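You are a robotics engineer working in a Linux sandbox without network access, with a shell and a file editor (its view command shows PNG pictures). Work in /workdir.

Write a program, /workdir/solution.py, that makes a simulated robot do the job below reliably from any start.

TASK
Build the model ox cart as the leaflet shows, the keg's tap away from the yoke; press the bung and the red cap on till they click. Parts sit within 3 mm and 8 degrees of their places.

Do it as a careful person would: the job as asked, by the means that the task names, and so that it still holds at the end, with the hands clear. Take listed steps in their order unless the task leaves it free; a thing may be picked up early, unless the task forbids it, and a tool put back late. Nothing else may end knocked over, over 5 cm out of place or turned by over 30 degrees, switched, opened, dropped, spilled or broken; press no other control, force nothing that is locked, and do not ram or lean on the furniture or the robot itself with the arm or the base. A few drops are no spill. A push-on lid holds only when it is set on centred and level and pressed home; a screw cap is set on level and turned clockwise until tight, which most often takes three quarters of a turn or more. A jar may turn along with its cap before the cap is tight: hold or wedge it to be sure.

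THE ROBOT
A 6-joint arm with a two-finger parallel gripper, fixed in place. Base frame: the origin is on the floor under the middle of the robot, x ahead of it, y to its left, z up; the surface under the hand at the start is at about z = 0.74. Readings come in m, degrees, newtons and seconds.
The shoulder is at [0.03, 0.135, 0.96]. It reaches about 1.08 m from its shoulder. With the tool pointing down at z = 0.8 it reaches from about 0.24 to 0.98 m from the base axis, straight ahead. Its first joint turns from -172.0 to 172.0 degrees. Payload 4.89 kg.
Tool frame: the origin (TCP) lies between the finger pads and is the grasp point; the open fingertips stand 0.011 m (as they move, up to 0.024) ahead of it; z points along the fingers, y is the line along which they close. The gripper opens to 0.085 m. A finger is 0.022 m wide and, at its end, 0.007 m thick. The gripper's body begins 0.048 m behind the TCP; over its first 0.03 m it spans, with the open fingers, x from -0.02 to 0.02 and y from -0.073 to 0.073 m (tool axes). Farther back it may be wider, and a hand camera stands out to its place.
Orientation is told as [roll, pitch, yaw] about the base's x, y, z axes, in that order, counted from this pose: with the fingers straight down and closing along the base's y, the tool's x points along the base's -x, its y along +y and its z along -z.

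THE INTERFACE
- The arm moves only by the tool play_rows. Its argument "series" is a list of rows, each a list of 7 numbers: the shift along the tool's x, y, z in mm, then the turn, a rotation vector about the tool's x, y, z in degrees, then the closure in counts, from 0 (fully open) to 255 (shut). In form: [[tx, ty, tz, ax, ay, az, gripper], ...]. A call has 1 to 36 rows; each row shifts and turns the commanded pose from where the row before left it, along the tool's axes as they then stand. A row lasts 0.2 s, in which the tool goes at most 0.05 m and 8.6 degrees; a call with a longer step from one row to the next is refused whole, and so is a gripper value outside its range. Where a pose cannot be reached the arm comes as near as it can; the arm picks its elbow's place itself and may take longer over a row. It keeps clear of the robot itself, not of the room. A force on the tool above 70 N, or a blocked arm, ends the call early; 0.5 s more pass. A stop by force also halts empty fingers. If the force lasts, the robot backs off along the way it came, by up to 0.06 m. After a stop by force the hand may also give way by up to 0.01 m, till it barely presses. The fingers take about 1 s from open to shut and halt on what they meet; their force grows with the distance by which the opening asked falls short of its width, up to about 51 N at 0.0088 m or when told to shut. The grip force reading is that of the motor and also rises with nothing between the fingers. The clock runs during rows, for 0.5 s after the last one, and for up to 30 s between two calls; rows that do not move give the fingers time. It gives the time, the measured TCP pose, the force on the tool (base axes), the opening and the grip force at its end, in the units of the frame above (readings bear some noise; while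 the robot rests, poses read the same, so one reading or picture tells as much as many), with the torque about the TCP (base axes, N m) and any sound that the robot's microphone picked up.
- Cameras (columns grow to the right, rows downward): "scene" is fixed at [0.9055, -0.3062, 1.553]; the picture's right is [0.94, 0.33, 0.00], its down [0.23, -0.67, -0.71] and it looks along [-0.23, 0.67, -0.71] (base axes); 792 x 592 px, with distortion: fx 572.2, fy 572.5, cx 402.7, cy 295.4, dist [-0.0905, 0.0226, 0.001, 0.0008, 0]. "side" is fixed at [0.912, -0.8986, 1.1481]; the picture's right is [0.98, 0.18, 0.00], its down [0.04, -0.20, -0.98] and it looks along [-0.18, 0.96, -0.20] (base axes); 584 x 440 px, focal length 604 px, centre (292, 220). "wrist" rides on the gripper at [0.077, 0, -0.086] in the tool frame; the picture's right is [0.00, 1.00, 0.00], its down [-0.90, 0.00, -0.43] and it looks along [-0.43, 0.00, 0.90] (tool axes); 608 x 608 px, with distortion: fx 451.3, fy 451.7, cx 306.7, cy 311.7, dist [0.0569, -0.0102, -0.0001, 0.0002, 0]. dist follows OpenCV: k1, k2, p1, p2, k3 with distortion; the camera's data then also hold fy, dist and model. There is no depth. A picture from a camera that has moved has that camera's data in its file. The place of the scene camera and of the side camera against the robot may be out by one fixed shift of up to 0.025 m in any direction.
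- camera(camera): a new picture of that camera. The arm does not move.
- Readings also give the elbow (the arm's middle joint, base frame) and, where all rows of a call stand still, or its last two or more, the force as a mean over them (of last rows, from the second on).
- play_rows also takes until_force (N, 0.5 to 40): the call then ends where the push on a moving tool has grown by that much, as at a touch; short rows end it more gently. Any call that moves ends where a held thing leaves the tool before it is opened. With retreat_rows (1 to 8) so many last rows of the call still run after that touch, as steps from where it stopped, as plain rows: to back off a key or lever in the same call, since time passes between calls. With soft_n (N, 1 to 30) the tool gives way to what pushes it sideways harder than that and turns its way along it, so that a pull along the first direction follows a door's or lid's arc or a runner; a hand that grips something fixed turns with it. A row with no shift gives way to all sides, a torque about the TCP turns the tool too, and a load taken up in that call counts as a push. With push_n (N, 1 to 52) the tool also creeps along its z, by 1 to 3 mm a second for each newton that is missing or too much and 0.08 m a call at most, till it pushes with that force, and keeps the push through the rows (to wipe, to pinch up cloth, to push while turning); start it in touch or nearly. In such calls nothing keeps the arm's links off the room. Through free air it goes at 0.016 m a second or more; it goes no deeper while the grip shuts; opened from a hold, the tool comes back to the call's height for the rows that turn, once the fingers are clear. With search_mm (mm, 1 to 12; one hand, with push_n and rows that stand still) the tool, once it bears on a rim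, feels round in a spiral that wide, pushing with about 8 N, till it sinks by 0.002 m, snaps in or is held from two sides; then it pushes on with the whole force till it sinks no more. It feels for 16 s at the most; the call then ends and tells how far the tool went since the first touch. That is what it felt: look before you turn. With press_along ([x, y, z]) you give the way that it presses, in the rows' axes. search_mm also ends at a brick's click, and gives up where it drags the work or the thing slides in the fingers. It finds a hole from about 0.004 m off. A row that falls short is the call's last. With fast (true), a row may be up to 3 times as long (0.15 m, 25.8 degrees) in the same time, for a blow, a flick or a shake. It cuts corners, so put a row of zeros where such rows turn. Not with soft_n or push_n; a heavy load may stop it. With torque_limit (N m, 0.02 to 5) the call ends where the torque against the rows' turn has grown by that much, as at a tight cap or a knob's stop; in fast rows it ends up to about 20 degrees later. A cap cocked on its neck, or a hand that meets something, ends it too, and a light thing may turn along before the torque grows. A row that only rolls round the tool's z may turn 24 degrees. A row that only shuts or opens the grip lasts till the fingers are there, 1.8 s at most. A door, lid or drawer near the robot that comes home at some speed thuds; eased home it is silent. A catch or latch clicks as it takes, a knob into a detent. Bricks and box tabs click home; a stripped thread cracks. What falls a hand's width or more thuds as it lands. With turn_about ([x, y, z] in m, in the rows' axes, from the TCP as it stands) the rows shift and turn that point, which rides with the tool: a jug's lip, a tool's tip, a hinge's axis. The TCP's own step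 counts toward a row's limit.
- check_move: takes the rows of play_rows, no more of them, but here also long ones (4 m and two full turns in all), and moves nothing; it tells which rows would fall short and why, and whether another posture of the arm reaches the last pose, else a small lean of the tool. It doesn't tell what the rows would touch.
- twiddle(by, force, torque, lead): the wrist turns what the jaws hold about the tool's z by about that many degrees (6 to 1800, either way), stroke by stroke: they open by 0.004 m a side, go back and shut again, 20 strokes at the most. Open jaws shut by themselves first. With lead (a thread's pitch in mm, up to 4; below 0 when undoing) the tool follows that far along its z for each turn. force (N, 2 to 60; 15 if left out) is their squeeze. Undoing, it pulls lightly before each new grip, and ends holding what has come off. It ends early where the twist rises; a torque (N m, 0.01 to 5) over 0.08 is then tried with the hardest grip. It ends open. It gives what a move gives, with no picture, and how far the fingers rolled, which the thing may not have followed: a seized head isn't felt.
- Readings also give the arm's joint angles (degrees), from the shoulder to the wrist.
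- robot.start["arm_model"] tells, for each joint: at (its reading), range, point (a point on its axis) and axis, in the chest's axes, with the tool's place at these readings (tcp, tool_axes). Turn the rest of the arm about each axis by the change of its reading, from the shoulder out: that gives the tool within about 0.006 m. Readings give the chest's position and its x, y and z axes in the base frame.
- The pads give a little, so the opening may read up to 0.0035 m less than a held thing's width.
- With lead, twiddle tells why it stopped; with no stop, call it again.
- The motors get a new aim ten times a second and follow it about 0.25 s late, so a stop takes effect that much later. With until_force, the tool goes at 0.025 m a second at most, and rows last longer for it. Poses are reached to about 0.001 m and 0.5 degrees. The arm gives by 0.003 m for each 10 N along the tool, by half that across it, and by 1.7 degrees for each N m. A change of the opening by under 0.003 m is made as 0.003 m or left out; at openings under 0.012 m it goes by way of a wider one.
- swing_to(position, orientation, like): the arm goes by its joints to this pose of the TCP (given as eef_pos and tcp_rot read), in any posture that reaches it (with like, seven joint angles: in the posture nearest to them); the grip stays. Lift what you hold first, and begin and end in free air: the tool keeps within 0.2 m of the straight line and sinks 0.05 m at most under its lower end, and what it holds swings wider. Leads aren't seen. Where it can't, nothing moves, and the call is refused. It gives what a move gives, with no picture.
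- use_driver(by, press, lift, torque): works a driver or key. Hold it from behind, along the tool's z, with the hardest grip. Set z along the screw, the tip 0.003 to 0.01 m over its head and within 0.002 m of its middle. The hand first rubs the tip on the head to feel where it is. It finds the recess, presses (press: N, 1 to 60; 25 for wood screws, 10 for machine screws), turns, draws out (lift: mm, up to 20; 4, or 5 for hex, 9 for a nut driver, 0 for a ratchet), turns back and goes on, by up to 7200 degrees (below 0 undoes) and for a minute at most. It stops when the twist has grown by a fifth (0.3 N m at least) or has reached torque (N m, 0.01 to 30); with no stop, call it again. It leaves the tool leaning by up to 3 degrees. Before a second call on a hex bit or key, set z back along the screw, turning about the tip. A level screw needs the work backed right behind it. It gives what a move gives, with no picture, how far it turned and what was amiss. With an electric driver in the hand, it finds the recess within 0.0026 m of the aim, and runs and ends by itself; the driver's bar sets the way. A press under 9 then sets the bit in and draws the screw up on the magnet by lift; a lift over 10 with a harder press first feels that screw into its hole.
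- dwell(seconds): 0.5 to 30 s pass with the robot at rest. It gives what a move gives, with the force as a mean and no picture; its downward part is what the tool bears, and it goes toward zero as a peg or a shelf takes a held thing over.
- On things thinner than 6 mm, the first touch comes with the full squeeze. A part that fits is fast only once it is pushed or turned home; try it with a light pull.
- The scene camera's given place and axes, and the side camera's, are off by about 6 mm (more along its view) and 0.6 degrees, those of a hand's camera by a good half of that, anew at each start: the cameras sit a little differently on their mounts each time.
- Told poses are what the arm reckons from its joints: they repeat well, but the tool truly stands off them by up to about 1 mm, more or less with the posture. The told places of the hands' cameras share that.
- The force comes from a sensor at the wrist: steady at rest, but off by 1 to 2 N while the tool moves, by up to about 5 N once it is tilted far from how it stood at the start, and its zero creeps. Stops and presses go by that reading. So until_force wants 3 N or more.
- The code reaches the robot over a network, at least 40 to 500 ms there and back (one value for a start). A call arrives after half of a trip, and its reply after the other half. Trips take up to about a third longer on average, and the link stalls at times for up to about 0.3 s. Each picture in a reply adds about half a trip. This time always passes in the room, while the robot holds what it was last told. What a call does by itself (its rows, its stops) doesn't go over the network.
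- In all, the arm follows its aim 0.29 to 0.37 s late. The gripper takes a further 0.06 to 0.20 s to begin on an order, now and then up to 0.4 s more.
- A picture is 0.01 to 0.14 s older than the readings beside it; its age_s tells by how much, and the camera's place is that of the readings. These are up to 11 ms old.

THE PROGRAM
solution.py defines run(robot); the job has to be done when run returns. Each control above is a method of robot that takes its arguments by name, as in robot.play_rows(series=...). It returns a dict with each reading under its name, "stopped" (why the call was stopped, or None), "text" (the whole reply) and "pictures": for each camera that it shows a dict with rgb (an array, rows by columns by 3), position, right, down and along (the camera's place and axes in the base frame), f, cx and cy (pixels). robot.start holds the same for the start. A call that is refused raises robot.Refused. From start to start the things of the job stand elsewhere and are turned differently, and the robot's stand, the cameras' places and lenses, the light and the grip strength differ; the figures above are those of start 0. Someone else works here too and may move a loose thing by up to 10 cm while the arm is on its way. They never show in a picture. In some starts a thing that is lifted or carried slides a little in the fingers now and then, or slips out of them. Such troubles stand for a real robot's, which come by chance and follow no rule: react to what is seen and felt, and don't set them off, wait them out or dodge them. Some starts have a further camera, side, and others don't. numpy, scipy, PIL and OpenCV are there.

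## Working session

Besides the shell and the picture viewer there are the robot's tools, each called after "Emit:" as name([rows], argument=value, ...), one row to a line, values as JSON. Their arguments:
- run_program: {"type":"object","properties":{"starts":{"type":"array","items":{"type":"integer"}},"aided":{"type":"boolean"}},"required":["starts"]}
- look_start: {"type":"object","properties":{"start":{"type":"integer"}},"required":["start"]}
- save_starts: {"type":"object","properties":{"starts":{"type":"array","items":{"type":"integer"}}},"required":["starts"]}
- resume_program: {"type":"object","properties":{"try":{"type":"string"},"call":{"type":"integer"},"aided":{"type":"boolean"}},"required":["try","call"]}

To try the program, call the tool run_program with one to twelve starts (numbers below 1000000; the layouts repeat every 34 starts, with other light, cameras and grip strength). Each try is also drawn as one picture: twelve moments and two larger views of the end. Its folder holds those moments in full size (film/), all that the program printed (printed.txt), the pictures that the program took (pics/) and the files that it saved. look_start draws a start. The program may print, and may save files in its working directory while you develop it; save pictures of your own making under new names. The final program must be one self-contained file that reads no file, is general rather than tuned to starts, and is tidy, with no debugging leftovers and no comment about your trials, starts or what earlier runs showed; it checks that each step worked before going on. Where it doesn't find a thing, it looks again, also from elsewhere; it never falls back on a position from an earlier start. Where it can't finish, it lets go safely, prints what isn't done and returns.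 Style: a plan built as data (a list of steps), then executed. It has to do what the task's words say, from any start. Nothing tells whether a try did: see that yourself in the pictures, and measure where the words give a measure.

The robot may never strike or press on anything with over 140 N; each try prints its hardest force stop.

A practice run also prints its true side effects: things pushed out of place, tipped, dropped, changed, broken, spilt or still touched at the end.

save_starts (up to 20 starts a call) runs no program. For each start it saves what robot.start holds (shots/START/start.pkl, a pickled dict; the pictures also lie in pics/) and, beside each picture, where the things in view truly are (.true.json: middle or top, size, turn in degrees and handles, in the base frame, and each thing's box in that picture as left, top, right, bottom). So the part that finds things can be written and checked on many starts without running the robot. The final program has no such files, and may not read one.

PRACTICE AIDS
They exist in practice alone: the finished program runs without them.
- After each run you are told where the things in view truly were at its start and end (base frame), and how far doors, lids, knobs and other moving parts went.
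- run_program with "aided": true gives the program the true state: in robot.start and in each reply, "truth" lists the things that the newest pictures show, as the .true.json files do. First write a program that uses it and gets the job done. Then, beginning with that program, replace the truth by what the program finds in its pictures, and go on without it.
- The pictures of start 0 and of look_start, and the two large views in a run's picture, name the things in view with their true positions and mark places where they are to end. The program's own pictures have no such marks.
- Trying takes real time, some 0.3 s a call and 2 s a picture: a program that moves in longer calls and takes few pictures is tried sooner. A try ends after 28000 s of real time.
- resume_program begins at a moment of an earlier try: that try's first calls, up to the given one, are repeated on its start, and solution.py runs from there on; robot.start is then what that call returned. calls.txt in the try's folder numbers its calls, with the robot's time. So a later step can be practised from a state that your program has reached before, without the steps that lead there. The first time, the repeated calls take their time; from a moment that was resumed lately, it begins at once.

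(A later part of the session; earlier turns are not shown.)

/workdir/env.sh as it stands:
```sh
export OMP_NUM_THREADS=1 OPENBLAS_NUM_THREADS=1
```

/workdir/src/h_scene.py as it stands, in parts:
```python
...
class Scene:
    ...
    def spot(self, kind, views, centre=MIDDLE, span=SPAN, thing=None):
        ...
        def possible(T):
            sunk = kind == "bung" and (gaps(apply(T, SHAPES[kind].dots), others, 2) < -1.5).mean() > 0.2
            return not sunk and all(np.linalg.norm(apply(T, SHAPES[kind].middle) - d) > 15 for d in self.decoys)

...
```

```bash
cd /workdir && . ./env.sh && sed -i 's/\.mean() > 0\.2$/.mean() > 0.25/' src/h_scene.py && grep -n "sunk =" src/h_scene.py && python build.py && cat score.py
```

```text
209:            sunk = kind == "bung" and (gaps(apply(T, SHAPES[kind].dots), others, 2) < -1.5).mean() > 0.25
2413 lines
from rv import *
WANT={'cart wheel':[(-45,67,78),(-45,-67,78)],'linchpin':[(-45,91.8,84.8),(-45,-91.8,84.8)],'keg saddle':[(-73,0,109),(-17,0,109)],'little keg':[(-56.9,0,140)],'bung':[(-45,0,173)],'stake':[(x,y,135.5) for x,y in STAKE_HOLES],'yoke':[(135.4,0,100.5)],'yoke cap':[(135.4,0,128)]}
def score(run):
    n=max(int(f[:-4]) for f in os.listdir(run+'/mine')); tr=pic(run,n)['truth']
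    if not tr: return ''
    fr=[t for t in tr if t['name']=='cart frame']
    if not fr: return 'no frame'
    F=pose(1000*np.array(fr[0]['centre'])*(1,1,0)+TABLE*Z,turn(Z,fr[0]['yaw'])); out={}
    e=events(run)[-1]; mine=[T for k,T,h in e['things'] if k=='frame'][0]
    if angle(mine[:3,0],F[:3,0])<1: F[:3,:3]=turn(Z,bearing(mine[:3,0]))
    for t in tr:
        if t['name'] in WANT:
            p=apply(inv(F),1000*np.array(t['centre'])); d=np.linalg.norm(np.array(WANT[t['name']])-p,axis=1).min()
            out.setdefault(t['name'].split()[-1],[]).append((d,t.get('tilt',0)))
    return ' '.join(f"{k}{len(v)}:{max(d for d,_ in v):.1f}/{max(a for _,a in v)}" for k,v in out.items())
if __name__=='__main__':
    for run in sorted(glob.glob(f'/workdir/runs/{int(sys.argv[1]):03d}_start*')): print(run[14:],score(run))
```

Emit:
run_program(starts=[44,46,134,36,37,38,39,40,42,43], aided=true)

```text
start 44: the program ran to its end; ended at 1105 s after 440 calls; force stops 0; side effects: none; picture: runs/033_start44/film.png
truly, at the start (base frame, m): cart frame middle [0.453, 0.514, 0.803], turned -141.0 degrees; cart wheel middle [0.165, 0.619, 0.805], turned -62.0 degrees; linchpin middle [0.404, 0.94, 0.746], turned -37.0 degrees; cart wheel middle [0.233, 0.654, 0.805], turned -62.0 degrees; linchpin middle [0.251, 0.528, 0.746], turned 179.0 degrees; stake middle [0.235, 0.845, 0.799], turned -30.0 degrees; stake middle [0.278, 0.821, 0.799], turned -30.0 degrees; stake middle [0.322, 0.796, 0.799], turned -30.0 degrees; stake middle [0.21, 0.802, 0.799], turned -30.0 degrees; stake middle [0.254, 0.777, 0.799], turned -30.0 degrees; stake middle [0.297, 0.753, 0.799], turned -30.0 degrees; keg saddle middle [0.864, 0.36, 0.756], turned -117.0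 degrees; keg saddle middle [0.509, 0.344, 0.756], turned -13.0 degrees; little keg middle [0.675, 0.379, 0.786], turned -144.0 degrees; yoke middle [0.742, 0.182, 0.788], turned -53.0 degrees; bung middle [0.698, 0.098, 0.749], turned -64.0 degrees
truly, at the end (base frame, m): cart frame middle [0.453, 0.514, 0.803], turned -141.0 degrees; cart wheel middle [0.53, 0.49, 0.817], turned 39.0 degrees; linchpin middle [0.546, 0.471, 0.825], turned -132.0 degrees; cart wheel middle [0.447, 0.595, 0.817], turned 38.0 degrees; linchpin middle [0.431, 0.614, 0.825], turned 36.0 degrees; stake middle [0.465, 0.47, 0.875], turned -96.0 degrees; stake middle [0.514, 0.511, 0.875], turned -52.0 degrees; stake middle [0.565, 0.55, 0.875], turned -96.0 degrees; stake middle [0.414, 0.535, 0.875], turned -96.0 degrees; stake middle [0.463, 0.574, 0.875], turned -19.0 degrees; stake middle [0.513, 0.614, 0.875], turned -96.0 degrees; keg saddle middle [0.466, 0.525, 0.849], turned 39.0 degrees; keg saddle middle [0.511, 0.561, 0.849], turned -142.0 degrees; little keg middle [0.498, 0.55, 0.88], turned -141.0 degrees; yoke middle [0.347, 0.43, 0.84], turned -141.0 degrees; bung middle [0.488, 0.542, 0.913], turned -64.0 degrees
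The ox cart is built.

start 46: the program ran to its end; ended at 1289 s after 542 calls; force stops 0; side effects: none; picture: runs/033_start46/film.png
truly, at the start (base frame, m): cart frame middle [0.562, 0.455, 0.803], turned -47.0 degrees; cart wheel middle [0.244, 0.516, 0.805], turned -35.0 degrees; linchpin middle [0.453, 0.278, 0.746], turned 60.0 degrees; cart wheel middle [0.288, 0.578, 0.805], turned -35.0 degrees; linchpin middle [0.416, 0.825, 0.746], turned -61.0 degrees; stake middle [0.315, 0.751, 0.799], turned -51.0 degrees; stake middle [0.347, 0.712, 0.799], turned -51.0 degrees; stake middle [0.378, 0.673, 0.799], turned -51.0 degrees; stake middle [0.276, 0.719, 0.799], turned -51.0 degrees; stake middle [0.308, 0.68, 0.799], turned -51.0 degrees; stake middle [0.339, 0.641, 0.799], turned -51.0 degrees; keg saddle middle [0.915, 0.167, 0.756], turned 44.0 degrees; keg saddle middle [0.653, 0.112, 0.758], turned 99.0 degrees; little keg middle [0.669, 0.237, 0.786], turned 38.0 degrees; yoke middle [0.803, 0.106, 0.788], turned -48.0 degrees; bung middle [0.742, 0.012, 0.749], turned 154.0 degrees
truly, at the end (base frame, m): cart frame middle [0.562, 0.455, 0.803], turned -47.0 degrees; cart wheel middle [0.482, 0.442, 0.817], turned 133.0 degrees; linchpin middle [0.598, 0.55, 0.825], turned -92.0 degrees; cart wheel middle [0.58, 0.534, 0.817], turned 133.0 degrees; linchpin middle [0.464, 0.425, 0.825], turned 154.0 degrees; stake middle [0.501, 0.461, 0.875], turned 43.0 degrees; stake middle [0.562, 0.516, 0.875], turned 43.0 degrees; stake middle [0.604, 0.469, 0.875], turned -32.0 degrees; stake middle [0.458, 0.508, 0.875], turned -49.0 degrees; stake middle [0.544, 0.413, 0.875], turned -4.0 degrees; stake middle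 [0.517, 0.563, 0.875], turned -47.0 degrees; keg saddle middle [0.513, 0.509, 0.849], turned -47.0 degrees; keg saddle middle [0.551, 0.468, 0.849], turned 133.0 degrees; little keg middle [0.525, 0.497, 0.88], turned -47.0 degrees; yoke middle [0.654, 0.357, 0.84], turned -47.0 degrees; bung middle [0.533, 0.488, 0.913], turned -122.0 degrees
fit saddle: the arm was stopped on its way
fit stake: the stake does not go in
fit cap: the cap has slid too far in the fingers
The ox cart is built.

start 134: the program ran to its end; ended at 1219 s after 477 calls; force stops 0; side effects: none; picture: runs/033_start134/film.png
truly, at the start (base frame, m): cart frame middle [0.623, 0.546, 0.803], turned 43.0 degrees; cart wheel middle [0.344, 0.402, 0.805], turned -38.0 degrees; linchpin middle [0.513, 0.362, 0.746], turned -120.0 degrees; cart wheel middle [0.391, 0.462, 0.805], turned -38.0 degrees; linchpin middle [0.549, 0.749, 0.746], turned -8.0 degrees; stake middle [0.378, 0.757, 0.799], turned -51.0 degrees; stake middle [0.409, 0.718, 0.799], turned -51.0 degrees; stake middle [0.441, 0.679, 0.799], turned -51.0 degrees; stake middle [0.339, 0.725, 0.799], turned -51.0 degrees; stake middle [0.37, 0.686, 0.799], turned -51.0 degrees; stake middle [0.402, 0.647, 0.799], turned -51.0 degrees; keg saddle middle [0.458, 0.301, 0.756], turned -55.0 degrees; keg saddle middle [0.987, 0.247, 0.756], turned -168.0 degrees; little keg middle [0.753, 0.479, 0.768], turned -154.0 degrees; yoke middle [0.902, 0.131, 0.788], turned -45.0 degrees; bung middle [0.731, 0.108, 0.749], turned 114.0 degrees
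truly, at the end (base frame, m): cart frame middle [0.598, 0.524, 0.803], turned 43.0 degrees; cart wheel middle [0.519, 0.542, 0.817], turned -137.0 degrees; linchpin middle [0.628, 0.426, 0.825], turned -136.0 degrees; cart wheel middle [0.611, 0.444, 0.817], turned -137.0 degrees; linchpin middle [0.503, 0.559, 0.825], turned 28.0 degrees; stake middle [0.491, 0.479, 0.875], turned 58.0 degrees; stake middle [0.594, 0.463, 0.875], turned 133.0 degrees; stake middle [0.64, 0.507, 0.875], turned 59.0 degrees; stake middle [0.547, 0.419, 0.875], turned 58.0 degrees; stake middle [0.537, 0.523, 0.875], turned 133.0 degrees; stake middle [0.584, 0.566, 0.875], turned 58.0 degrees; keg saddle middle [0.586, 0.512, 0.849], turned -137.0 degrees; keg saddle middle [0.545, 0.474, 0.849], turned -137.0 degrees; little keg middle [0.556, 0.484, 0.88], turned 43.0 degrees; yoke middle [0.697, 0.616, 0.84], turned 43.0 degrees; bung middle [0.565, 0.493, 0.913], turned -44.0 degrees
The ox cart is built.

start 36: the program ran to its end; ended at 967 s after 407 calls; force stops 0; side effects: none; picture: runs/033_start36/film.png
truly, at the start (base frame, m): cart frame middle [0.516, 0.515, 0.803], turned -46.0 degrees; cart wheel middle [0.197, 0.618, 0.805], turned -83.0 degrees; linchpin middle [0.445, 0.821, 0.746], turned -28.0 degrees; cart wheel middle [0.272, 0.628, 0.805], turned -83.0 degrees; linchpin middle [0.159, 0.722, 0.746], turned -2.0 degrees; stake middle [0.285, 0.853, 0.799], turned -44.0 degrees; stake middle [0.321, 0.818, 0.799], turned -44.0 degrees; stake middle [0.357, 0.784, 0.799], turned -44.0 degrees; stake middle [0.25, 0.817, 0.799], turned -44.0 degrees; stake middle [0.286, 0.782, 0.799], turned -44.0 degrees; stake middle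 [0.322, 0.748, 0.799], turned -44.0 degrees; keg saddle middle [0.758, 0.459, 0.756], turned -10.0 degrees; keg saddle middle [0.794, 0.337, 0.756], turned -123.0 degrees; little keg middle [0.56, 0.23, 0.781], turned -142.0 degrees; yoke middle [0.75, 0.103, 0.788], turned -63.0 degrees; bung middle [0.913, 0.215, 0.749], turned 86.0 degrees
truly, at the end (base frame, m): cart frame middle [0.516, 0.515, 0.803], turned -46.0 degrees; cart wheel middle [0.436, 0.5, 0.817], turned 134.0 degrees; linchpin middle [0.55, 0.612, 0.825], turned -115.0 degrees; cart wheel middle [0.532, 0.594, 0.817], turned 134.0 degrees; linchpin middle [0.419, 0.484, 0.825], turned 137.0 degrees; stake middle [0.5, 0.473, 0.875], turned -31.0 degrees; stake middle [0.41, 0.565, 0.875], turned -31.0 degrees; stake middle [0.514, 0.576, 0.875], turned 44.0 degrees; stake middle [0.456, 0.519, 0.875], turned 44.0 degrees; stake middle [0.558, 0.531, 0.875], turned -30.0 degrees; stake middle [0.469, 0.621, 0.875], turned -31.0 degrees; keg saddle middle [0.465, 0.567, 0.849], turned 134.0 degrees; keg saddle middle [0.504, 0.527, 0.849], turned -46.0 degrees; little keg middle [0.477, 0.556, 0.88], turned -46.0 degrees; yoke middle [0.61, 0.419, 0.84], turned -46.0 degrees; bung middle [0.485, 0.548, 0.913], turned -135.0 degrees
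The ox cart is built.

start 37: the program ran to its end; ended at 1086 s after 435 calls; force stops 0; side effects: none; picture: runs/033_start37/film.png
truly, at the start (base frame, m): cart frame middle [0.485, 0.555, 0.803], turned -134.0 degrees; cart wheel middle [0.221, 0.608, 0.805], turned -38.0 degrees; linchpin middle [0.109, 0.723, 0.746], turned -27.0 degrees; cart wheel middle [0.268, 0.668, 0.805], turned -38.0 degrees; linchpin middle [0.35, 0.937, 0.746], turned 83.0 degrees; stake middle [0.294, 0.878, 0.799], turned -44.0 degrees; stake middle [0.33, 0.844, 0.799], turned -44.0 degrees; stake middle [0.366, 0.809, 0.799], turned -44.0 degrees; stake middle [0.26, 0.842, 0.799], turned -44.0 degrees; stake middle [0.296, 0.808, 0.799], turned -44.0 degrees; stake middle [0.332, 0.773, 0.799], turned -44.0 degrees; keg saddle middle [0.553, 0.262, 0.756], turned 173.0 degrees; keg saddle middle [0.819, 0.148, 0.756], turned -67.0 degrees; little keg middle [0.705, 0.206, 0.768], turned 158.0 degrees; yoke middle [0.831, 0.272, 0.788], turned -45.0 degrees; bung middle [0.793, 0.479, 0.749], turned -18.0 degrees
truly, at the end (base frame, m): cart frame middle [0.485, 0.555, 0.803], turned -134.0 degrees; cart wheel middle [0.565, 0.54, 0.817], turned 46.0 degrees; linchpin middle [0.582, 0.523, 0.825], turned -134.0 degrees; cart wheel middle [0.468, 0.634, 0.817], turned 46.0 degrees; linchpin middle [0.451, 0.65, 0.825], turned 17.0 degrees; stake middle [0.501, 0.513, 0.875], turned -59.0 degrees; stake middle [0.546, 0.559, 0.875], turned -43.0 degrees; stake middle [0.532, 0.662, 0.875], turned -89.0 degrees; stake middle [0.442, 0.569, 0.875], turned -89.0 degrees; stake middle [0.487, 0.616, 0.875], turned -44.0 degrees; stake middle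 [0.59, 0.605, 0.875], turned -119.0 degrees; keg saddle middle [0.536, 0.607, 0.849], turned 46.0 degrees; keg saddle middle [0.497, 0.567, 0.849], turned 46.0 degrees; little keg middle [0.525, 0.596, 0.88], turned -134.0 degrees; yoke middle [0.391, 0.458, 0.84], turned -134.0 degrees; bung middle [0.517, 0.587, 0.913], turned -59.0 degrees
The ox cart is built.

start 38: the program ran to its end; ended at 1289 s after 519 calls; force stops 0; side effects: none; picture: runs/033_start38/film.png
truly, at the start (base frame, m): cart frame middle [0.545, 0.487, 0.803], turned -43.0 degrees; cart wheel middle [0.286, 0.588, 0.805], turned -53.0 degrees; linchpin middle [0.275, 0.488, 0.746], turned 160.0 degrees; cart wheel middle [0.347, 0.634, 0.805], turned -53.0 degrees; linchpin middle [0.488, 0.904, 0.746], turned -170.0 degrees; stake middle [0.314, 0.85, 0.799], turned -49.0 degrees; stake middle [0.347, 0.812, 0.799], turned -49.0 degrees; stake middle [0.38, 0.775, 0.799], turned -49.0 degrees; stake middle [0.277, 0.816, 0.799], turned -49.0 degrees; stake middle [0.31, 0.779, 0.799], turned -49.0 degrees; stake middle [0.343, 0.741, 0.799], turned -49.0 degrees; keg saddle middle [0.468, 0.282, 0.756], turned 166.0 degrees; keg saddle middle [0.657, 0.14, 0.756], turned 108.0 degrees; little keg middle [0.715, 0.248, 0.786], turned 153.0 degrees; yoke middle [0.861, 0.186, 0.788], turned -41.0 degrees; bung middle [0.903, 0.334, 0.749], turned -25.0 degrees
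truly, at the end (base frame, m): cart frame middle [0.545, 0.487, 0.803], turned -43.0 degrees; cart wheel middle [0.466, 0.47, 0.817], turned 137.0 degrees; linchpin middle [0.575, 0.584, 0.825], turned -41.0 degrees; cart wheel middle [0.558, 0.567, 0.817], turned 137.0 degrees; linchpin middle [0.449, 0.451, 0.825], turned 131.0 degrees; stake middle [0.484, 0.489, 0.875], turned 47.0 degrees; stake middle [0.531, 0.445, 0.875], turned -29.0 degrees; stake middle [0.587, 0.505, 0.875], turned -28.0 degrees; stake middle [0.438, 0.533, 0.875], turned -43.0 degrees; stake middle [0.54, 0.549, 0.875], turned 47.0 degrees; stake middle [0.494, 0.592, 0.875], turned -28.0 degrees; keg saddle middle [0.533, 0.499, 0.849], turned 137.0 degrees; keg saddle middle [0.492, 0.538, 0.849], turned -43.0 degrees; little keg middle [0.505, 0.527, 0.88], turned -43.0 degrees; yoke middle [0.644, 0.395, 0.84], turned -44.0 degrees; bung middle [0.513, 0.519, 0.913], turned -177.0 degrees
fit pin: the arm was stopped on its way
fit keg: the keg is not where it was
The ox cart is built.

start 39: the program ran to its end; ended at 1242 s after 513 calls; force stops 0; side effects: none; picture: runs/033_start39/film.png
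truly, at the start (base frame, m): cart frame middle [0.576, 0.429, 0.803], turned -43.0 degrees; cart wheel middle [0.236, 0.522, 0.805], turned -44.0 degrees; linchpin middle [0.205, 0.794, 0.746], turned 34.0 degrees; cart wheel middle [0.289, 0.577, 0.805], turned -44.0 degrees; linchpin middle [0.154, 0.537, 0.746], turned -146.0 degrees; stake middle [0.311, 0.743, 0.799], turned -33.0 degrees; stake middle [0.353, 0.716, 0.799], turned -33.0 degrees; stake middle [0.395, 0.689, 0.799], turned -33.0 degrees; stake middle [0.284, 0.701, 0.799], turned -33.0 degrees; stake middle [0.326, 0.674, 0.799], turned -33.0 degrees; stake middle [0.368, 0.647, 0.799], turned -33.0 degrees; keg saddle middle [0.96, 0.185, 0.756], turned 10.0 degrees; keg saddle middle [0.701, 0.192, 0.763], turned -45.0 degrees; little keg middle [0.909, 0.3, 0.769], turned 119.0 degrees; yoke middle [0.831, 0.131, 0.788], turned -45.0 degrees; bung middle [0.669, 0.12, 0.749], turned 120.0 degrees
truly, at the end (base frame, m): cart frame middle [0.576, 0.429, 0.803], turned -43.0 degrees; cart wheel middle [0.497, 0.411, 0.817], turned 137.0 degrees; linchpin middle [0.481, 0.394, 0.825], turned 147.0 degrees; cart wheel middle [0.588, 0.509, 0.817], turned -43.0 degrees; linchpin middle [0.605, 0.528, 0.825], turned -11.0 degrees; stake middle [0.468, 0.473, 0.875], turned -28.0 degrees; stake middle [0.561, 0.387, 0.875], turned -27.0 degrees; stake middle [0.571, 0.49, 0.875], turned 47.0 degrees; stake middle [0.515, 0.43, 0.875], turned 47.0 degrees; stake middle [0.524, 0.533, 0.875], turned -27.0 degrees; stake middle [0.617, 0.446, 0.875], turned -27.0 degrees; keg saddle middle [0.522, 0.479, 0.849], turned -43.0 degrees; keg saddle middle [0.563, 0.441, 0.849], turned -43.0 degrees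; little keg middle [0.534, 0.468, 0.88], turned -43.0 degrees; yoke middle [0.675, 0.338, 0.84], turned -43.0 degrees; bung middle [0.543, 0.46, 0.913], turned -133.0 degrees
fit keg: the keg is not where it was
The ox cart is built.

start 40: the program ran to its end; ended at 1126 s after 422 calls; force stops 0; side effects: none; picture: runs/033_start40/film.png
truly, at the start (base frame, m): cart frame middle [0.489, 0.481, 0.803], turned -138.0 degrees; cart wheel middle [0.242, 0.541, 0.805], turned -29.0 degrees; linchpin middle [0.173, 0.69, 0.746], turned -158.0 degrees; cart wheel middle [0.279, 0.607, 0.805], turned -29.0 degrees; linchpin middle [0.585, 0.668, 0.746], turned 91.0 degrees; stake middle [0.355, 0.88, 0.799], turned -47.0 degrees; stake middle [0.389, 0.844, 0.799], turned -47.0 degrees; stake middle [0.423, 0.807, 0.799], turned -47.0 degrees; stake middle [0.318, 0.846, 0.799], turned -47.0 degrees; stake middle [0.353, 0.81, 0.799], turned -47.0 degrees; stake middle [0.387, 0.773, 0.799], turned -47.0 degrees; keg saddle middle [0.534, 0.271, 0.756], turned -175.0 degrees; keg saddle middle [0.741, 0.511, 0.756], turned -163.0 degrees; little keg middle [0.748, 0.281, 0.786], turned -141.0 degrees; yoke middle [0.856, 0.177, 0.788], turned -58.0 degrees; bung middle [0.76, 0.132, 0.749], turned 20.0 degrees
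truly, at the end (base frame, m): cart frame middle [0.489, 0.481, 0.803], turned -138.0 degrees; cart wheel middle [0.568, 0.461, 0.817], turned -138.0 degrees; linchpin middle [0.583, 0.443, 0.825], turned -139.0 degrees; cart wheel middle [0.478, 0.561, 0.817], turned -138.0 degrees; linchpin middle [0.462, 0.578, 0.825], turned 2.0 degrees; stake middle [0.503, 0.437, 0.875], turned 162.0 degrees; stake middle [0.55, 0.48, 0.875], turned -33.0 degrees; stake middle [0.598, 0.524, 0.875], turned -108.0 degrees; stake middle [0.448, 0.498, 0.875], turned -122.0 degrees; stake middle [0.495, 0.542, 0.875], turned -69.0 degrees; stake middle [0.543, 0.584, 0.875], turned -93.0 degrees; keg saddle middle [0.503, 0.492, 0.849], turned -138.0 degrees; keg saddle middle [0.544, 0.529, 0.849], turned 42.0 degrees; little keg middle [0.533, 0.519, 0.88], turned -138.0 degrees; yoke middle [0.389, 0.391, 0.84], turned -138.0 degrees; bung middle [0.525, 0.511, 0.913], turned -47.0 degrees
The ox cart is built.

start 42: the program ran to its end; ended at 1049 s after 444 calls; force stops 0; side effects: none; picture: runs/033_start42/film.png
truly, at the start (base frame, m): cart frame middle [0.576, 0.483, 0.803], turned -34.0 degrees; cart wheel middle [0.213, 0.519, 0.805], turned -42.0 degrees; linchpin middle [0.334, 0.412, 0.746], turned 127.0 degrees; cart wheel middle [0.264, 0.576, 0.805], turned -42.0 degrees; linchpin middle [0.285, 0.663, 0.746], turned 132.0 degrees; stake middle [0.359, 0.851, 0.799], turned -55.0 degrees; stake middle [0.388, 0.811, 0.799], turned -55.0 degrees; stake middle [0.417, 0.77, 0.799], turned -55.0 degrees; stake middle [0.318, 0.822, 0.799], turned -55.0 degrees; stake middle [0.347, 0.782, 0.799], turned -55.0 degrees; stake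 middle [0.376, 0.741, 0.799], turned -55.0 degrees; keg saddle middle [0.451, 0.319, 0.756], turned -53.0 degrees; keg saddle middle [0.985, 0.136, 0.756], turned -95.0 degrees; little keg middle [0.738, 0.278, 0.786], turned 99.0 degrees; yoke middle [0.858, 0.163, 0.788], turned -48.0 degrees; bung middle [0.891, 0.11, 0.749], turned 122.0 degrees
truly, at the end (base frame, m): cart frame middle [0.576, 0.483, 0.803], turned -34.0 degrees; cart wheel middle [0.501, 0.452, 0.817], turned 146.0 degrees; linchpin middle [0.589, 0.583, 0.825], turned 17.0 degrees; cart wheel middle [0.576, 0.564, 0.817], turned 146.0 degrees; linchpin middle [0.488, 0.432, 0.825], turned 156.0 degrees; stake middle [0.462, 0.509, 0.875], turned 116.0 degrees; stake middle [0.57, 0.438, 0.875], turned -18.0 degrees; stake middle [0.614, 0.507, 0.875], turned -19.0 degrees; stake middle [0.516, 0.474, 0.875], turned 72.0 degrees; stake middle [0.508, 0.577, 0.875], turned -3.0 degrees; stake middle [0.561, 0.542, 0.875], turned 94.0 degrees; keg saddle middle [0.562, 0.492, 0.849], turned 146.0 degrees; keg saddle middle [0.516, 0.524, 0.849], turned -34.0 degrees; little keg middle [0.529, 0.515, 0.88], turned -34.0 degrees; yoke middle [0.688, 0.408, 0.84], turned -34.0 degrees; bung middle [0.539, 0.509, 0.913], turned -110.0 degrees
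The ox cart is built.

start 43: the program ran to its end; ended at 1423 s after 550 calls; force stops 0; side effects: none; picture: runs/033_start43/film.png
truly, at the start (base frame, m): cart frame middle [0.487, 0.462, 0.803], turned -47.0 degrees; cart wheel middle [0.174, 0.586, 0.805], turned -67.0 degrees; linchpin middle [0.206, 0.711, 0.746], turned -144.0 degrees; cart wheel middle [0.244, 0.616, 0.805], turned -67.0 degrees; linchpin middle [0.365, 0.806, 0.746], turned -4.0 degrees; stake middle [0.289, 0.798, 0.799], turned -50.0 degrees; stake middle [0.322, 0.76, 0.799], turned -50.0 degrees; stake middle [0.354, 0.722, 0.799], turned -50.0 degrees; stake middle [0.251, 0.766, 0.799], turned -50.0 degrees; stake middle [0.284, 0.728, 0.799], turned -50.0 degrees; stake middle [0.316, 0.69, 0.799], turned -50.0 degrees; keg saddle middle [0.555, 0.156, 0.756], turned -104.0 degrees; keg saddle middle [0.513, 0.237, 0.756], turned 44.0 degrees; little keg middle [0.824, 0.415, 0.768], turned 136.0 degrees; yoke middle [0.795, 0.166, 0.788], turned -45.0 degrees; bung middle [0.83, 0.318, 0.749], turned 81.0 degrees
truly, at the end (base frame, m): cart frame middle [0.489, 0.463, 0.803], turned -47.0 degrees; cart wheel middle [0.409, 0.45, 0.817], turned 133.0 degrees; linchpin middle [0.39, 0.434, 0.825], turned 178.0 degrees; cart wheel middle [0.507, 0.542, 0.817], turned 133.0 degrees; linchpin middle [0.525, 0.559, 0.825], turned -152.0 degrees; stake middle [0.472, 0.422, 0.875], turned -27.0 degrees; stake middle [0.532, 0.477, 0.875], turned -20.0 degrees; stake middle [0.488, 0.525, 0.875], turned 43.0 degrees; stake middle [0.428, 0.468, 0.875], turned 43.0 degrees; stake middle [0.385, 0.515, 0.875], turned -47.0 degrees; stake middle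 [0.445, 0.571, 0.875], turned -17.0 degrees; keg saddle middle [0.478, 0.476, 0.849], turned -47.0 degrees; keg saddle middle [0.439, 0.518, 0.849], turned -47.0 degrees; little keg middle [0.45, 0.507, 0.88], turned -47.0 degrees; yoke middle [0.581, 0.365, 0.84], turned -47.0 degrees; bung middle [0.458, 0.498, 0.913], turned 119.0 degrees
fit pin: the arm was stopped on its way
fit bung: the bung is not where it was
fit bung: the bung did not come along
The ox cart is built.
```

```bash
cd /workdir && . ./env.sh && python score.py 33; for s in 46 38 39 43; do echo == $s; grep -B7 -A3 "PRINT" runs/033_start$s/log.txt | grep -v "reckon\|sits stake\|refit frame\|built\|feel 15 F\|feel 40 F" | sed 's/array(//g; s/  */ /g; s/\[ /[/g' | cut -c1-150; done
```

```text
033_start134 wheel2:1.1/90 linchpin2:1.3/6 stake6:1.0/0 saddle2:0.5/0 keg1:1.2/0 yoke1:0.9/0 bung1:0.3/1
033_start36 wheel2:1.3/90 linchpin2:0.9/3 stake6:1.3/0 saddle2:0.3/0 keg1:0.7/0 yoke1:1.2/0 bung1:0.9/1
033_start37 wheel2:1.4/90 linchpin2:1.4/5 stake6:1.0/0 saddle2:0.6/0 keg1:0.5/0 yoke1:0.6/0 bung1:0.8/0
033_start38 wheel2:1.2/90 linchpin2:0.8/5 stake6:1.5/0 saddle2:0.8/0 keg1:1.6/0 yoke1:1.4/0 bung1:1.3/0
033_start39 wheel2:1.2/90 linchpin2:1.7/5 stake6:1.5/0 saddle2:0.7/0 keg1:0.4/0 yoke1:1.3/0 bung1:0.4/1
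033_start40 wheel2:1.3/90 linchpin2:1.6/4 stake6:1.2/0 saddle2:1.4/0 keg1:1.7/0 yoke1:1.0/0 bung1:2.5/0
033_start42 wheel2:1.1/90 linchpin2:1.4/5 stake6:1.1/0 saddle2:0.9/0 keg1:0.6/0 yoke1:0.9/0 bung1:1.1/0
033_start43 wheel2:1.1/90 linchpin2:1.3/6 stake6:1.3/0 saddle2:1.6/0 keg1:2.4/0 yoke1:1.2/0 bung1:2.1/0
033_start44 wheel2:1.3/90 linchpin2:0.9/4 stake6:1.7/0 saddle2:1.7/0 keg1:0.7/0 yoke1:0.7/0 bung1:0.2/0
033_start46 wheel2:1.2/90 linchpin2:0.8/5 stake6:1.2/0 saddle2:0.8/0 keg1:1.7/0 yoke1:1.3/0 bung1:1.6/0
== 46
[164 p46 537s] spot saddle 2 0.83 [-0.12 -0.21 0.14 -0.23 -0.1 -0.18]
[164 p46 538s] take saddle [916.13 168.27 755.6 ] cost 1.2 tilt 0 0 ((0, 0, 6), [1., 0., 0.]), 14) open 25 25
[167 p47 542s] refit saddle True 0.87 [0.16 0.05 -0.32 0.15 0.25 0.02]
[170 p47 546s] feel 8 False before [-0.24 -0.54 0.06] after [-0.01 -0.42 -0.42 -0.07 -0.28 -0.2 ] [-0.6 0.6 1.3]
[172 p47 550s] held 14.0 [-0.9 0.6 0.9] [0.24 -0. -0.62 0. 0.15 0. ]
[173 p47 553s] TEXT stopped in row 13: the held thing left the tool; the commanded pose is now the measured one ['heard: thud'] [-0.1, 0.5, 1.1]
[173 p47 553s] PRINT fit saddle: the arm was stopped on its way
[175 p47 555s] feel 10 False before [-0.5 0.4 -0.1] after [-0.4 0.4 -0.1 0.11 0.09 0. ] [-0.6 0.9 1. ]
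[180 p49 563s] spot saddle 2 0.5 [81.6 -81.27 -1.87 -10.48 49.99 11.09]
[186 p52 576s] spot saddle 3 0.87 [77.15 -81.93 -4.69 -2.31 89.91 2.68]
--
[418 p99 1057s] feel 15 True before [0.27 -0.29 -0.38] after [0.31 0.09 17.05 -0.03 0.04 -0.16] [-0.3 1.9 1.5]
[419 p99 1059s] feel 25 False before [0. 0. 0.] after [0.38 0.19 0.05 -0.03 0.04 -0.16] [0.5 1.8 0.2]
[420 p100 1060s] sight 0.63 4 [-0.3 -0.8 0.01 0.68 -0.27 -0.12]
[423 p100 1066s] feel 20 True before [0.13 -0.08 0.02] after [-0.29 0.59 16.53 -0.15 -0.25 -0.05] [0.5 1.7 1.4]
[424 p100 1068s] feel 25 False before [0. 0. 0.] after [0.18 -0.51 -0.47 0.09 0.37 -0.09] [0. 0.8 1.2]
[424 p100 1068s] PRINT fit stake: the stake does not go in
[428 p101 1076s] sight 0.85 16 [-12.78 1.55 -0.05 -1.18 -10.79 0.08]
[430 p101 1082s] feel 7 True before [-0.11 -0.49 0.87] after [-0.15 -0.4 6.85 -0.06 0.16 0.06] [0.8 1.3 1.4]
--
[492 p114 1193s] take cap [882.44 253.34 749.95] cost 0.7 tilt 1 0 ((0, 0, 7.5), [0., 1., 0.]), 18) open 29 29
[494 p115 1198s] refit cap True 0.9 [-0.32 -0.01 -0.08 -0.06 -0.04 0.49]
[497 p115 1202s] feel 8 False before [0.26 -0.16 -0.39] after [-0.21 -0.08 -1.06 -0.16 0.23 0. ] [0.3 1.8 1.3]
[499 p115 1207s] held 17.3 [-0.3 1. 1.3] [0.34 0. -0.96 -0. 0.28 -0. ]
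[502 p116 1221s] sight 1.0 4 [0.84 -0.01 -4.37 -0.06 1.4 0.01]
[502 p116 1221s] PRINT fit cap: the cap has slid too far in the fingers
[506 p117 1238s] sight 1.0 4 [0.03 -0.02 -0.01 -0.07 0.05 -0. ]
[508 p117 1244s] feel 7 False before [0.02 0.15 -0.21] after [-0.57 0.01 -0.8 0.1 -0.22 0.12] [-1. 1.3 1.1]
--
[542 p125 1316s] sits yoke True 0.85 [-0.25 0.7 0.09] [-0.06 0.07 0.01]
[542 p125 1316s] end
== 38
[101 p31 425s] take pin [200.75 549.57 746.74] cost 10.1 tilt 60 30 ((0, 0, 12), [0., 1., 0.]), 13) open 24 24
[104 p32 430s] refit pin True 0.92 [0.52 2.04 -0.1 0.16 0.12 0.44]
[107 p32 434s] feel 8 False before [-0.22 0.07 0.19] after [-0.31 0.2 1.37 -0.05 0.02 0.02] [-2.2 -0.4 0.2]
[109 p32 438s] held 12.7 [-2.6 -0.9 -0.9] [-1.11 -0. 1.04 -0. -0.02 -0. ]
[110 p32 442s] TEXT stopped in row 19: the held thing left the tool; the commanded pose is now the measured one ['heard: thud'] [-2.2, 0.7, 1.4]
[110 p32 442s] PRINT fit pin: the arm was stopped on its way
[112 p32 444s] feel 10 False before [0.1 0. 0. ] after [-0.2 -0.1 -0.2 0. 0. 0. ] [-2. 0.7 -0.4]
--
[248 p62 713s] sits saddle True 0.83 [0.04 0.01 -0.35] [0.3 -0.1 0.01]
[255 p65 727s] spot keg 3 0.85 [-0.04 0.32 0.04 -0.17 -0.52 0.29]
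[255 p65 730s] take keg [716.08 247.86 786.53] cost 0.0 tilt 0 0 ((0, 0, 0), [0., 1., 0.]), 57) open 68 68
[258 p66 742s] refit keg False 0.02 [0. 0. 0. 0. 0. 0.]
[258 p66 742s] PRINT fit keg: the keg is not where it was
[260 p66 745s] feel 10 False before [0. 0. -0.1] after [0.2 0.2 -0.1 0.05 0.09 0. ] [-0.4 -0.5 -0.5]
[267 p69 763s] spot keg 3 0.77 [62.03 -26.27 0.77 -20.07 10.12 0.59]
[274 p72 782s] spot keg 3 0.91 [0.04 0.1 -0.38 21.98 -11. -0.01]
--
[519 p123 1318s] sits yoke True 0.83 [0.12 0.62 0.73] [0.2 0.71 -0.07]
[519 p123 1318s] end
== 39
[224 p58 671s] held 56.8 [-1.3 0.1 -3.5] [0.08 -0. -0.62 -0. -0.17 -0. ]
[227 p59 677s] sight 0.87 4 [-0.07 0.02 -0.36 0.14 -0.04 -0.12]
[229 p59 683s] feel 7 False before [0.57 -0.11 -0.11] after [-0.58 -0.35 1.95 0.18 -0. -0.23] [1. -0.4 3.7]
[239 p62 702s] spot keg 3 0.82 [0.17 0.41 -0.46 0.5 -0.44 0.01]
[239 p62 707s] take keg [74.63 725.1 767.96] cost 1.2 tilt 22 22 ((0, 0, 0), [0. , 0.38, 0.92]), 57) open 68 68
[242 p63 714s] refit keg False 0.04 [0. 0. 0. 0. 0. 0.]
[242 p63 714s] PRINT fit keg: the keg is not where it was
[244 p63 716s] feel 10 False before [-0.1 0. -0.1] after [-0.1 -0.1 0.5 -0. -0. 0. ] [-1.8 0.8 -1.6]
[251 p66 733s] spot keg 3 0.82 [31.52 -64.76 0.4 0.12 -0.18 -6.56]
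[257 p69 748s] spot keg 3 0.8 [-0.07 -0.15 0.29 -0.5 0.11 0.16]
--
[513 p123 1298s] sits yoke True 0.81 [-0.21 0.37 -0. ] [-0.17 -0.7 0.17]
[513 p123 1298s] end
== 43
[85 p29 416s] take pin [365.62 805.34 745.74] cost 1.1 tilt 0 0 ((0, 0, 9.5), [0., 1., 0.]), 13) open 24 24
[90 p30 430s] refit pin True 0.91 [0.28 -0.01 -0.04 -0.14 0.14 -0.1 ]
[92 p30 433s] feel 8 False before [0.53 -0.07 0.23] after [0.16 -0.9 -0.27 0.04 -0.27 -0.12] [0.3 0.1 0.7]
[94 p30 437s] held 12.9 [0. 0.3 -0.5] [0.83 0. -0.05 -0. -0.15 0. ]
[95 p30 440s] TEXT stopped in row 12: the held thing left the tool; the commanded pose is now the measured one ['heard: thud'] [-0.2, 0.5, 0.0]
[95 p30 440s] PRINT fit pin: the arm was stopped on its way
[97 p30 442s] feel 10 False before [0.2 -0.2 0. ] after [0.3 -0.3 -0.2 -0.09 -0.05 -0.1 ] [0.2 -0.2 -0.1]
[102 p32 454s] spot pin 2 0.9 [-23.88 5.12 -1.28 -0.42 0.32 112.2 ]
--
[275 p70 833s] sits keg True 0.93 [-1.34 -0.31 0.04] [-0.27 0.21 0.43]
[280 p72 843s] spot bung 2 0.87 [0.64 -0.28 -0.85 0.05 0.19 -0.55]
[280 p72 846s] take bung [830.03 317.36 748.17] cost 0.0 tilt 0 0 ((0, 0, 8.5), [0., 1., 0.]), 18) open 29 29
[282 p73 852s] refit bung False 0.0 [0. 0. 0. -0. 0. 0.]
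[282 p73 852s] PRINT fit bung: the bung is not where it was
[284 p73 855s] feel 10 False before [0. 0. 0.] after [0.1 0. 0. -0. -0. -0. ] [0. 0.9 -0.1]
[288 p75 867s] spot bung 2 0.87 [-24.44 80.93 0.58 19.46 178.94 -0.47]
[292 p77 881s] spot bung 2 0.9 [-0.12 -0.16 -0.02 0.14 -0.02 0.06]
[292 p77 882s] take bung [805.94 398.08 748.7 ] cost 9.3 tilt 53 37 ((0, 0, 13.5), [0., 1., 0.]), 18) open 29 29
[294 p78 893s] refit bung True 0.91 [0.07 0.13 0.1 -0.6 0.04 0.21]
[297 p78 899s] feel 8 False before [-0.22 -0.01 -0.34] after [-0.51 0.09 0.31 0.16 -0.05 0.04] [-0.8 0.6 -0.8]
[299 p78 904s] TEXT stopped in row 9: the held thing left the tool; the commanded pose is now the measured one [] [-0.9, 0.3, -1.4]
[299 p78 904s] feel 40 True before [-0.51 0.09 0.31] after [0.09 0.09 1.01 0.06 -0.04 0.04] [-0.9 0.3 -1.4]
[299 p78 904s] PRINT fit bung: the bung did not come along
[301 p78 908s] feel 10 False before [0. 0. -0.1] after [-0.1 -0.1 0.1 0. 0. 0. ] [-1.2 0.5 -1. ]
[329 p91 967s] spot bung 13 0.89 [2.73 -23.99 0.2 0.07 0.37 86.04]
--
[550 p136 1473s] sits yoke True 0.78 [-0.25 -0.03 0.25] [0.15 -0.14 -0.27]
[550 p136 1473s] end
```

```bash
cd /workdir && ls && wc -l src/*.py solution.py && cat build.py && cp -r src src_v9 && ls runs | tail -15
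```

```text
build.py
chaos.py
dev.py
e1.py
e2.py
e3.py
e4.py
e5.py
e6.py
e7.py
e8.py
e9.py
ed.py
env.sh
exp1.py
exp2.py
exp3.py
exp_common.py
fake.py
fit_frame.py
fit_joint.py
fit_pad.py
fit_parts.py
gt.py
gt2.py
lg.sh
log.txt
mem.py
mv.py
o1.py
o2.py
o3.py
o4.py
o5.py
o6.py
o7.py
o8.py
o9.py
pics
runs
rv.py
score.py
shapefit.py
sheet.py
shots
sol_keep.py
solution.py
src
src_v1
src_v2
src_v3
src_v4
src_v5
src_v6
src_v7
src_v8
start0
t1.py
t10.py
t11.py
t12.py
t13.py
t14.py
t15.py
t16.py
t17.py
t18.py
t19.py
t2.py
t20.py
t21.py
t22.py
t23.py
t24.py
t25.py
t26.py
t27.py
t28.py
t29.py
t3.py
t30.py
t31.py
t32.py
t33.py
t34.py
t35.py
t36.py
t37.py
t38.py
t39.py
t4.py
t40.py
t41.py
t42.py
t43.py
t44.py
t45.py
t46.py
t47.py
t48.py
t49.py
t5.py
t50.py
t51.py
t52.py
t53.py
t54.py
t55.py
t56.py
t57.py
t58.py
t59.py
t6.py
t60.py
t7.py
t8.py
t9.py
tr.py
truth.py
v
x1.py
xb.py
   153 src/a_geo.py
   204 src/b_shape.py
   224 src/c_models.py
   179 src/d_view.py
   251 src/e_find.py
   183 src/f_arm.py
   266 src/g_grasp.py
   344 src/h_scene.py
   511 src/i_job.py
    98 src/z_dev.py
  2413 solution.py
  4826 total
import glob,sys
fs=sorted(glob.glob('/workdir/src/[a-y]_*.py'))+(['/workdir/src/z_dev.py'] if 'final' not in sys.argv else [])
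s=''.join(open(f).read() for f in fs)+''.join('\n'+a+'\n' for a in sys.argv[1:] if a!='final')
open('/workdir/solution.py','w').write(s); compile(s,'s','exec'); print(len(s.splitlines()),'lines')
028_start66
029_start44
030_start44
031_start44
032_start44
033_start134
033_start36
033_start37
033_start38
033_start39
033_start40
033_start42
033_start43
033_start44
033_start46
```

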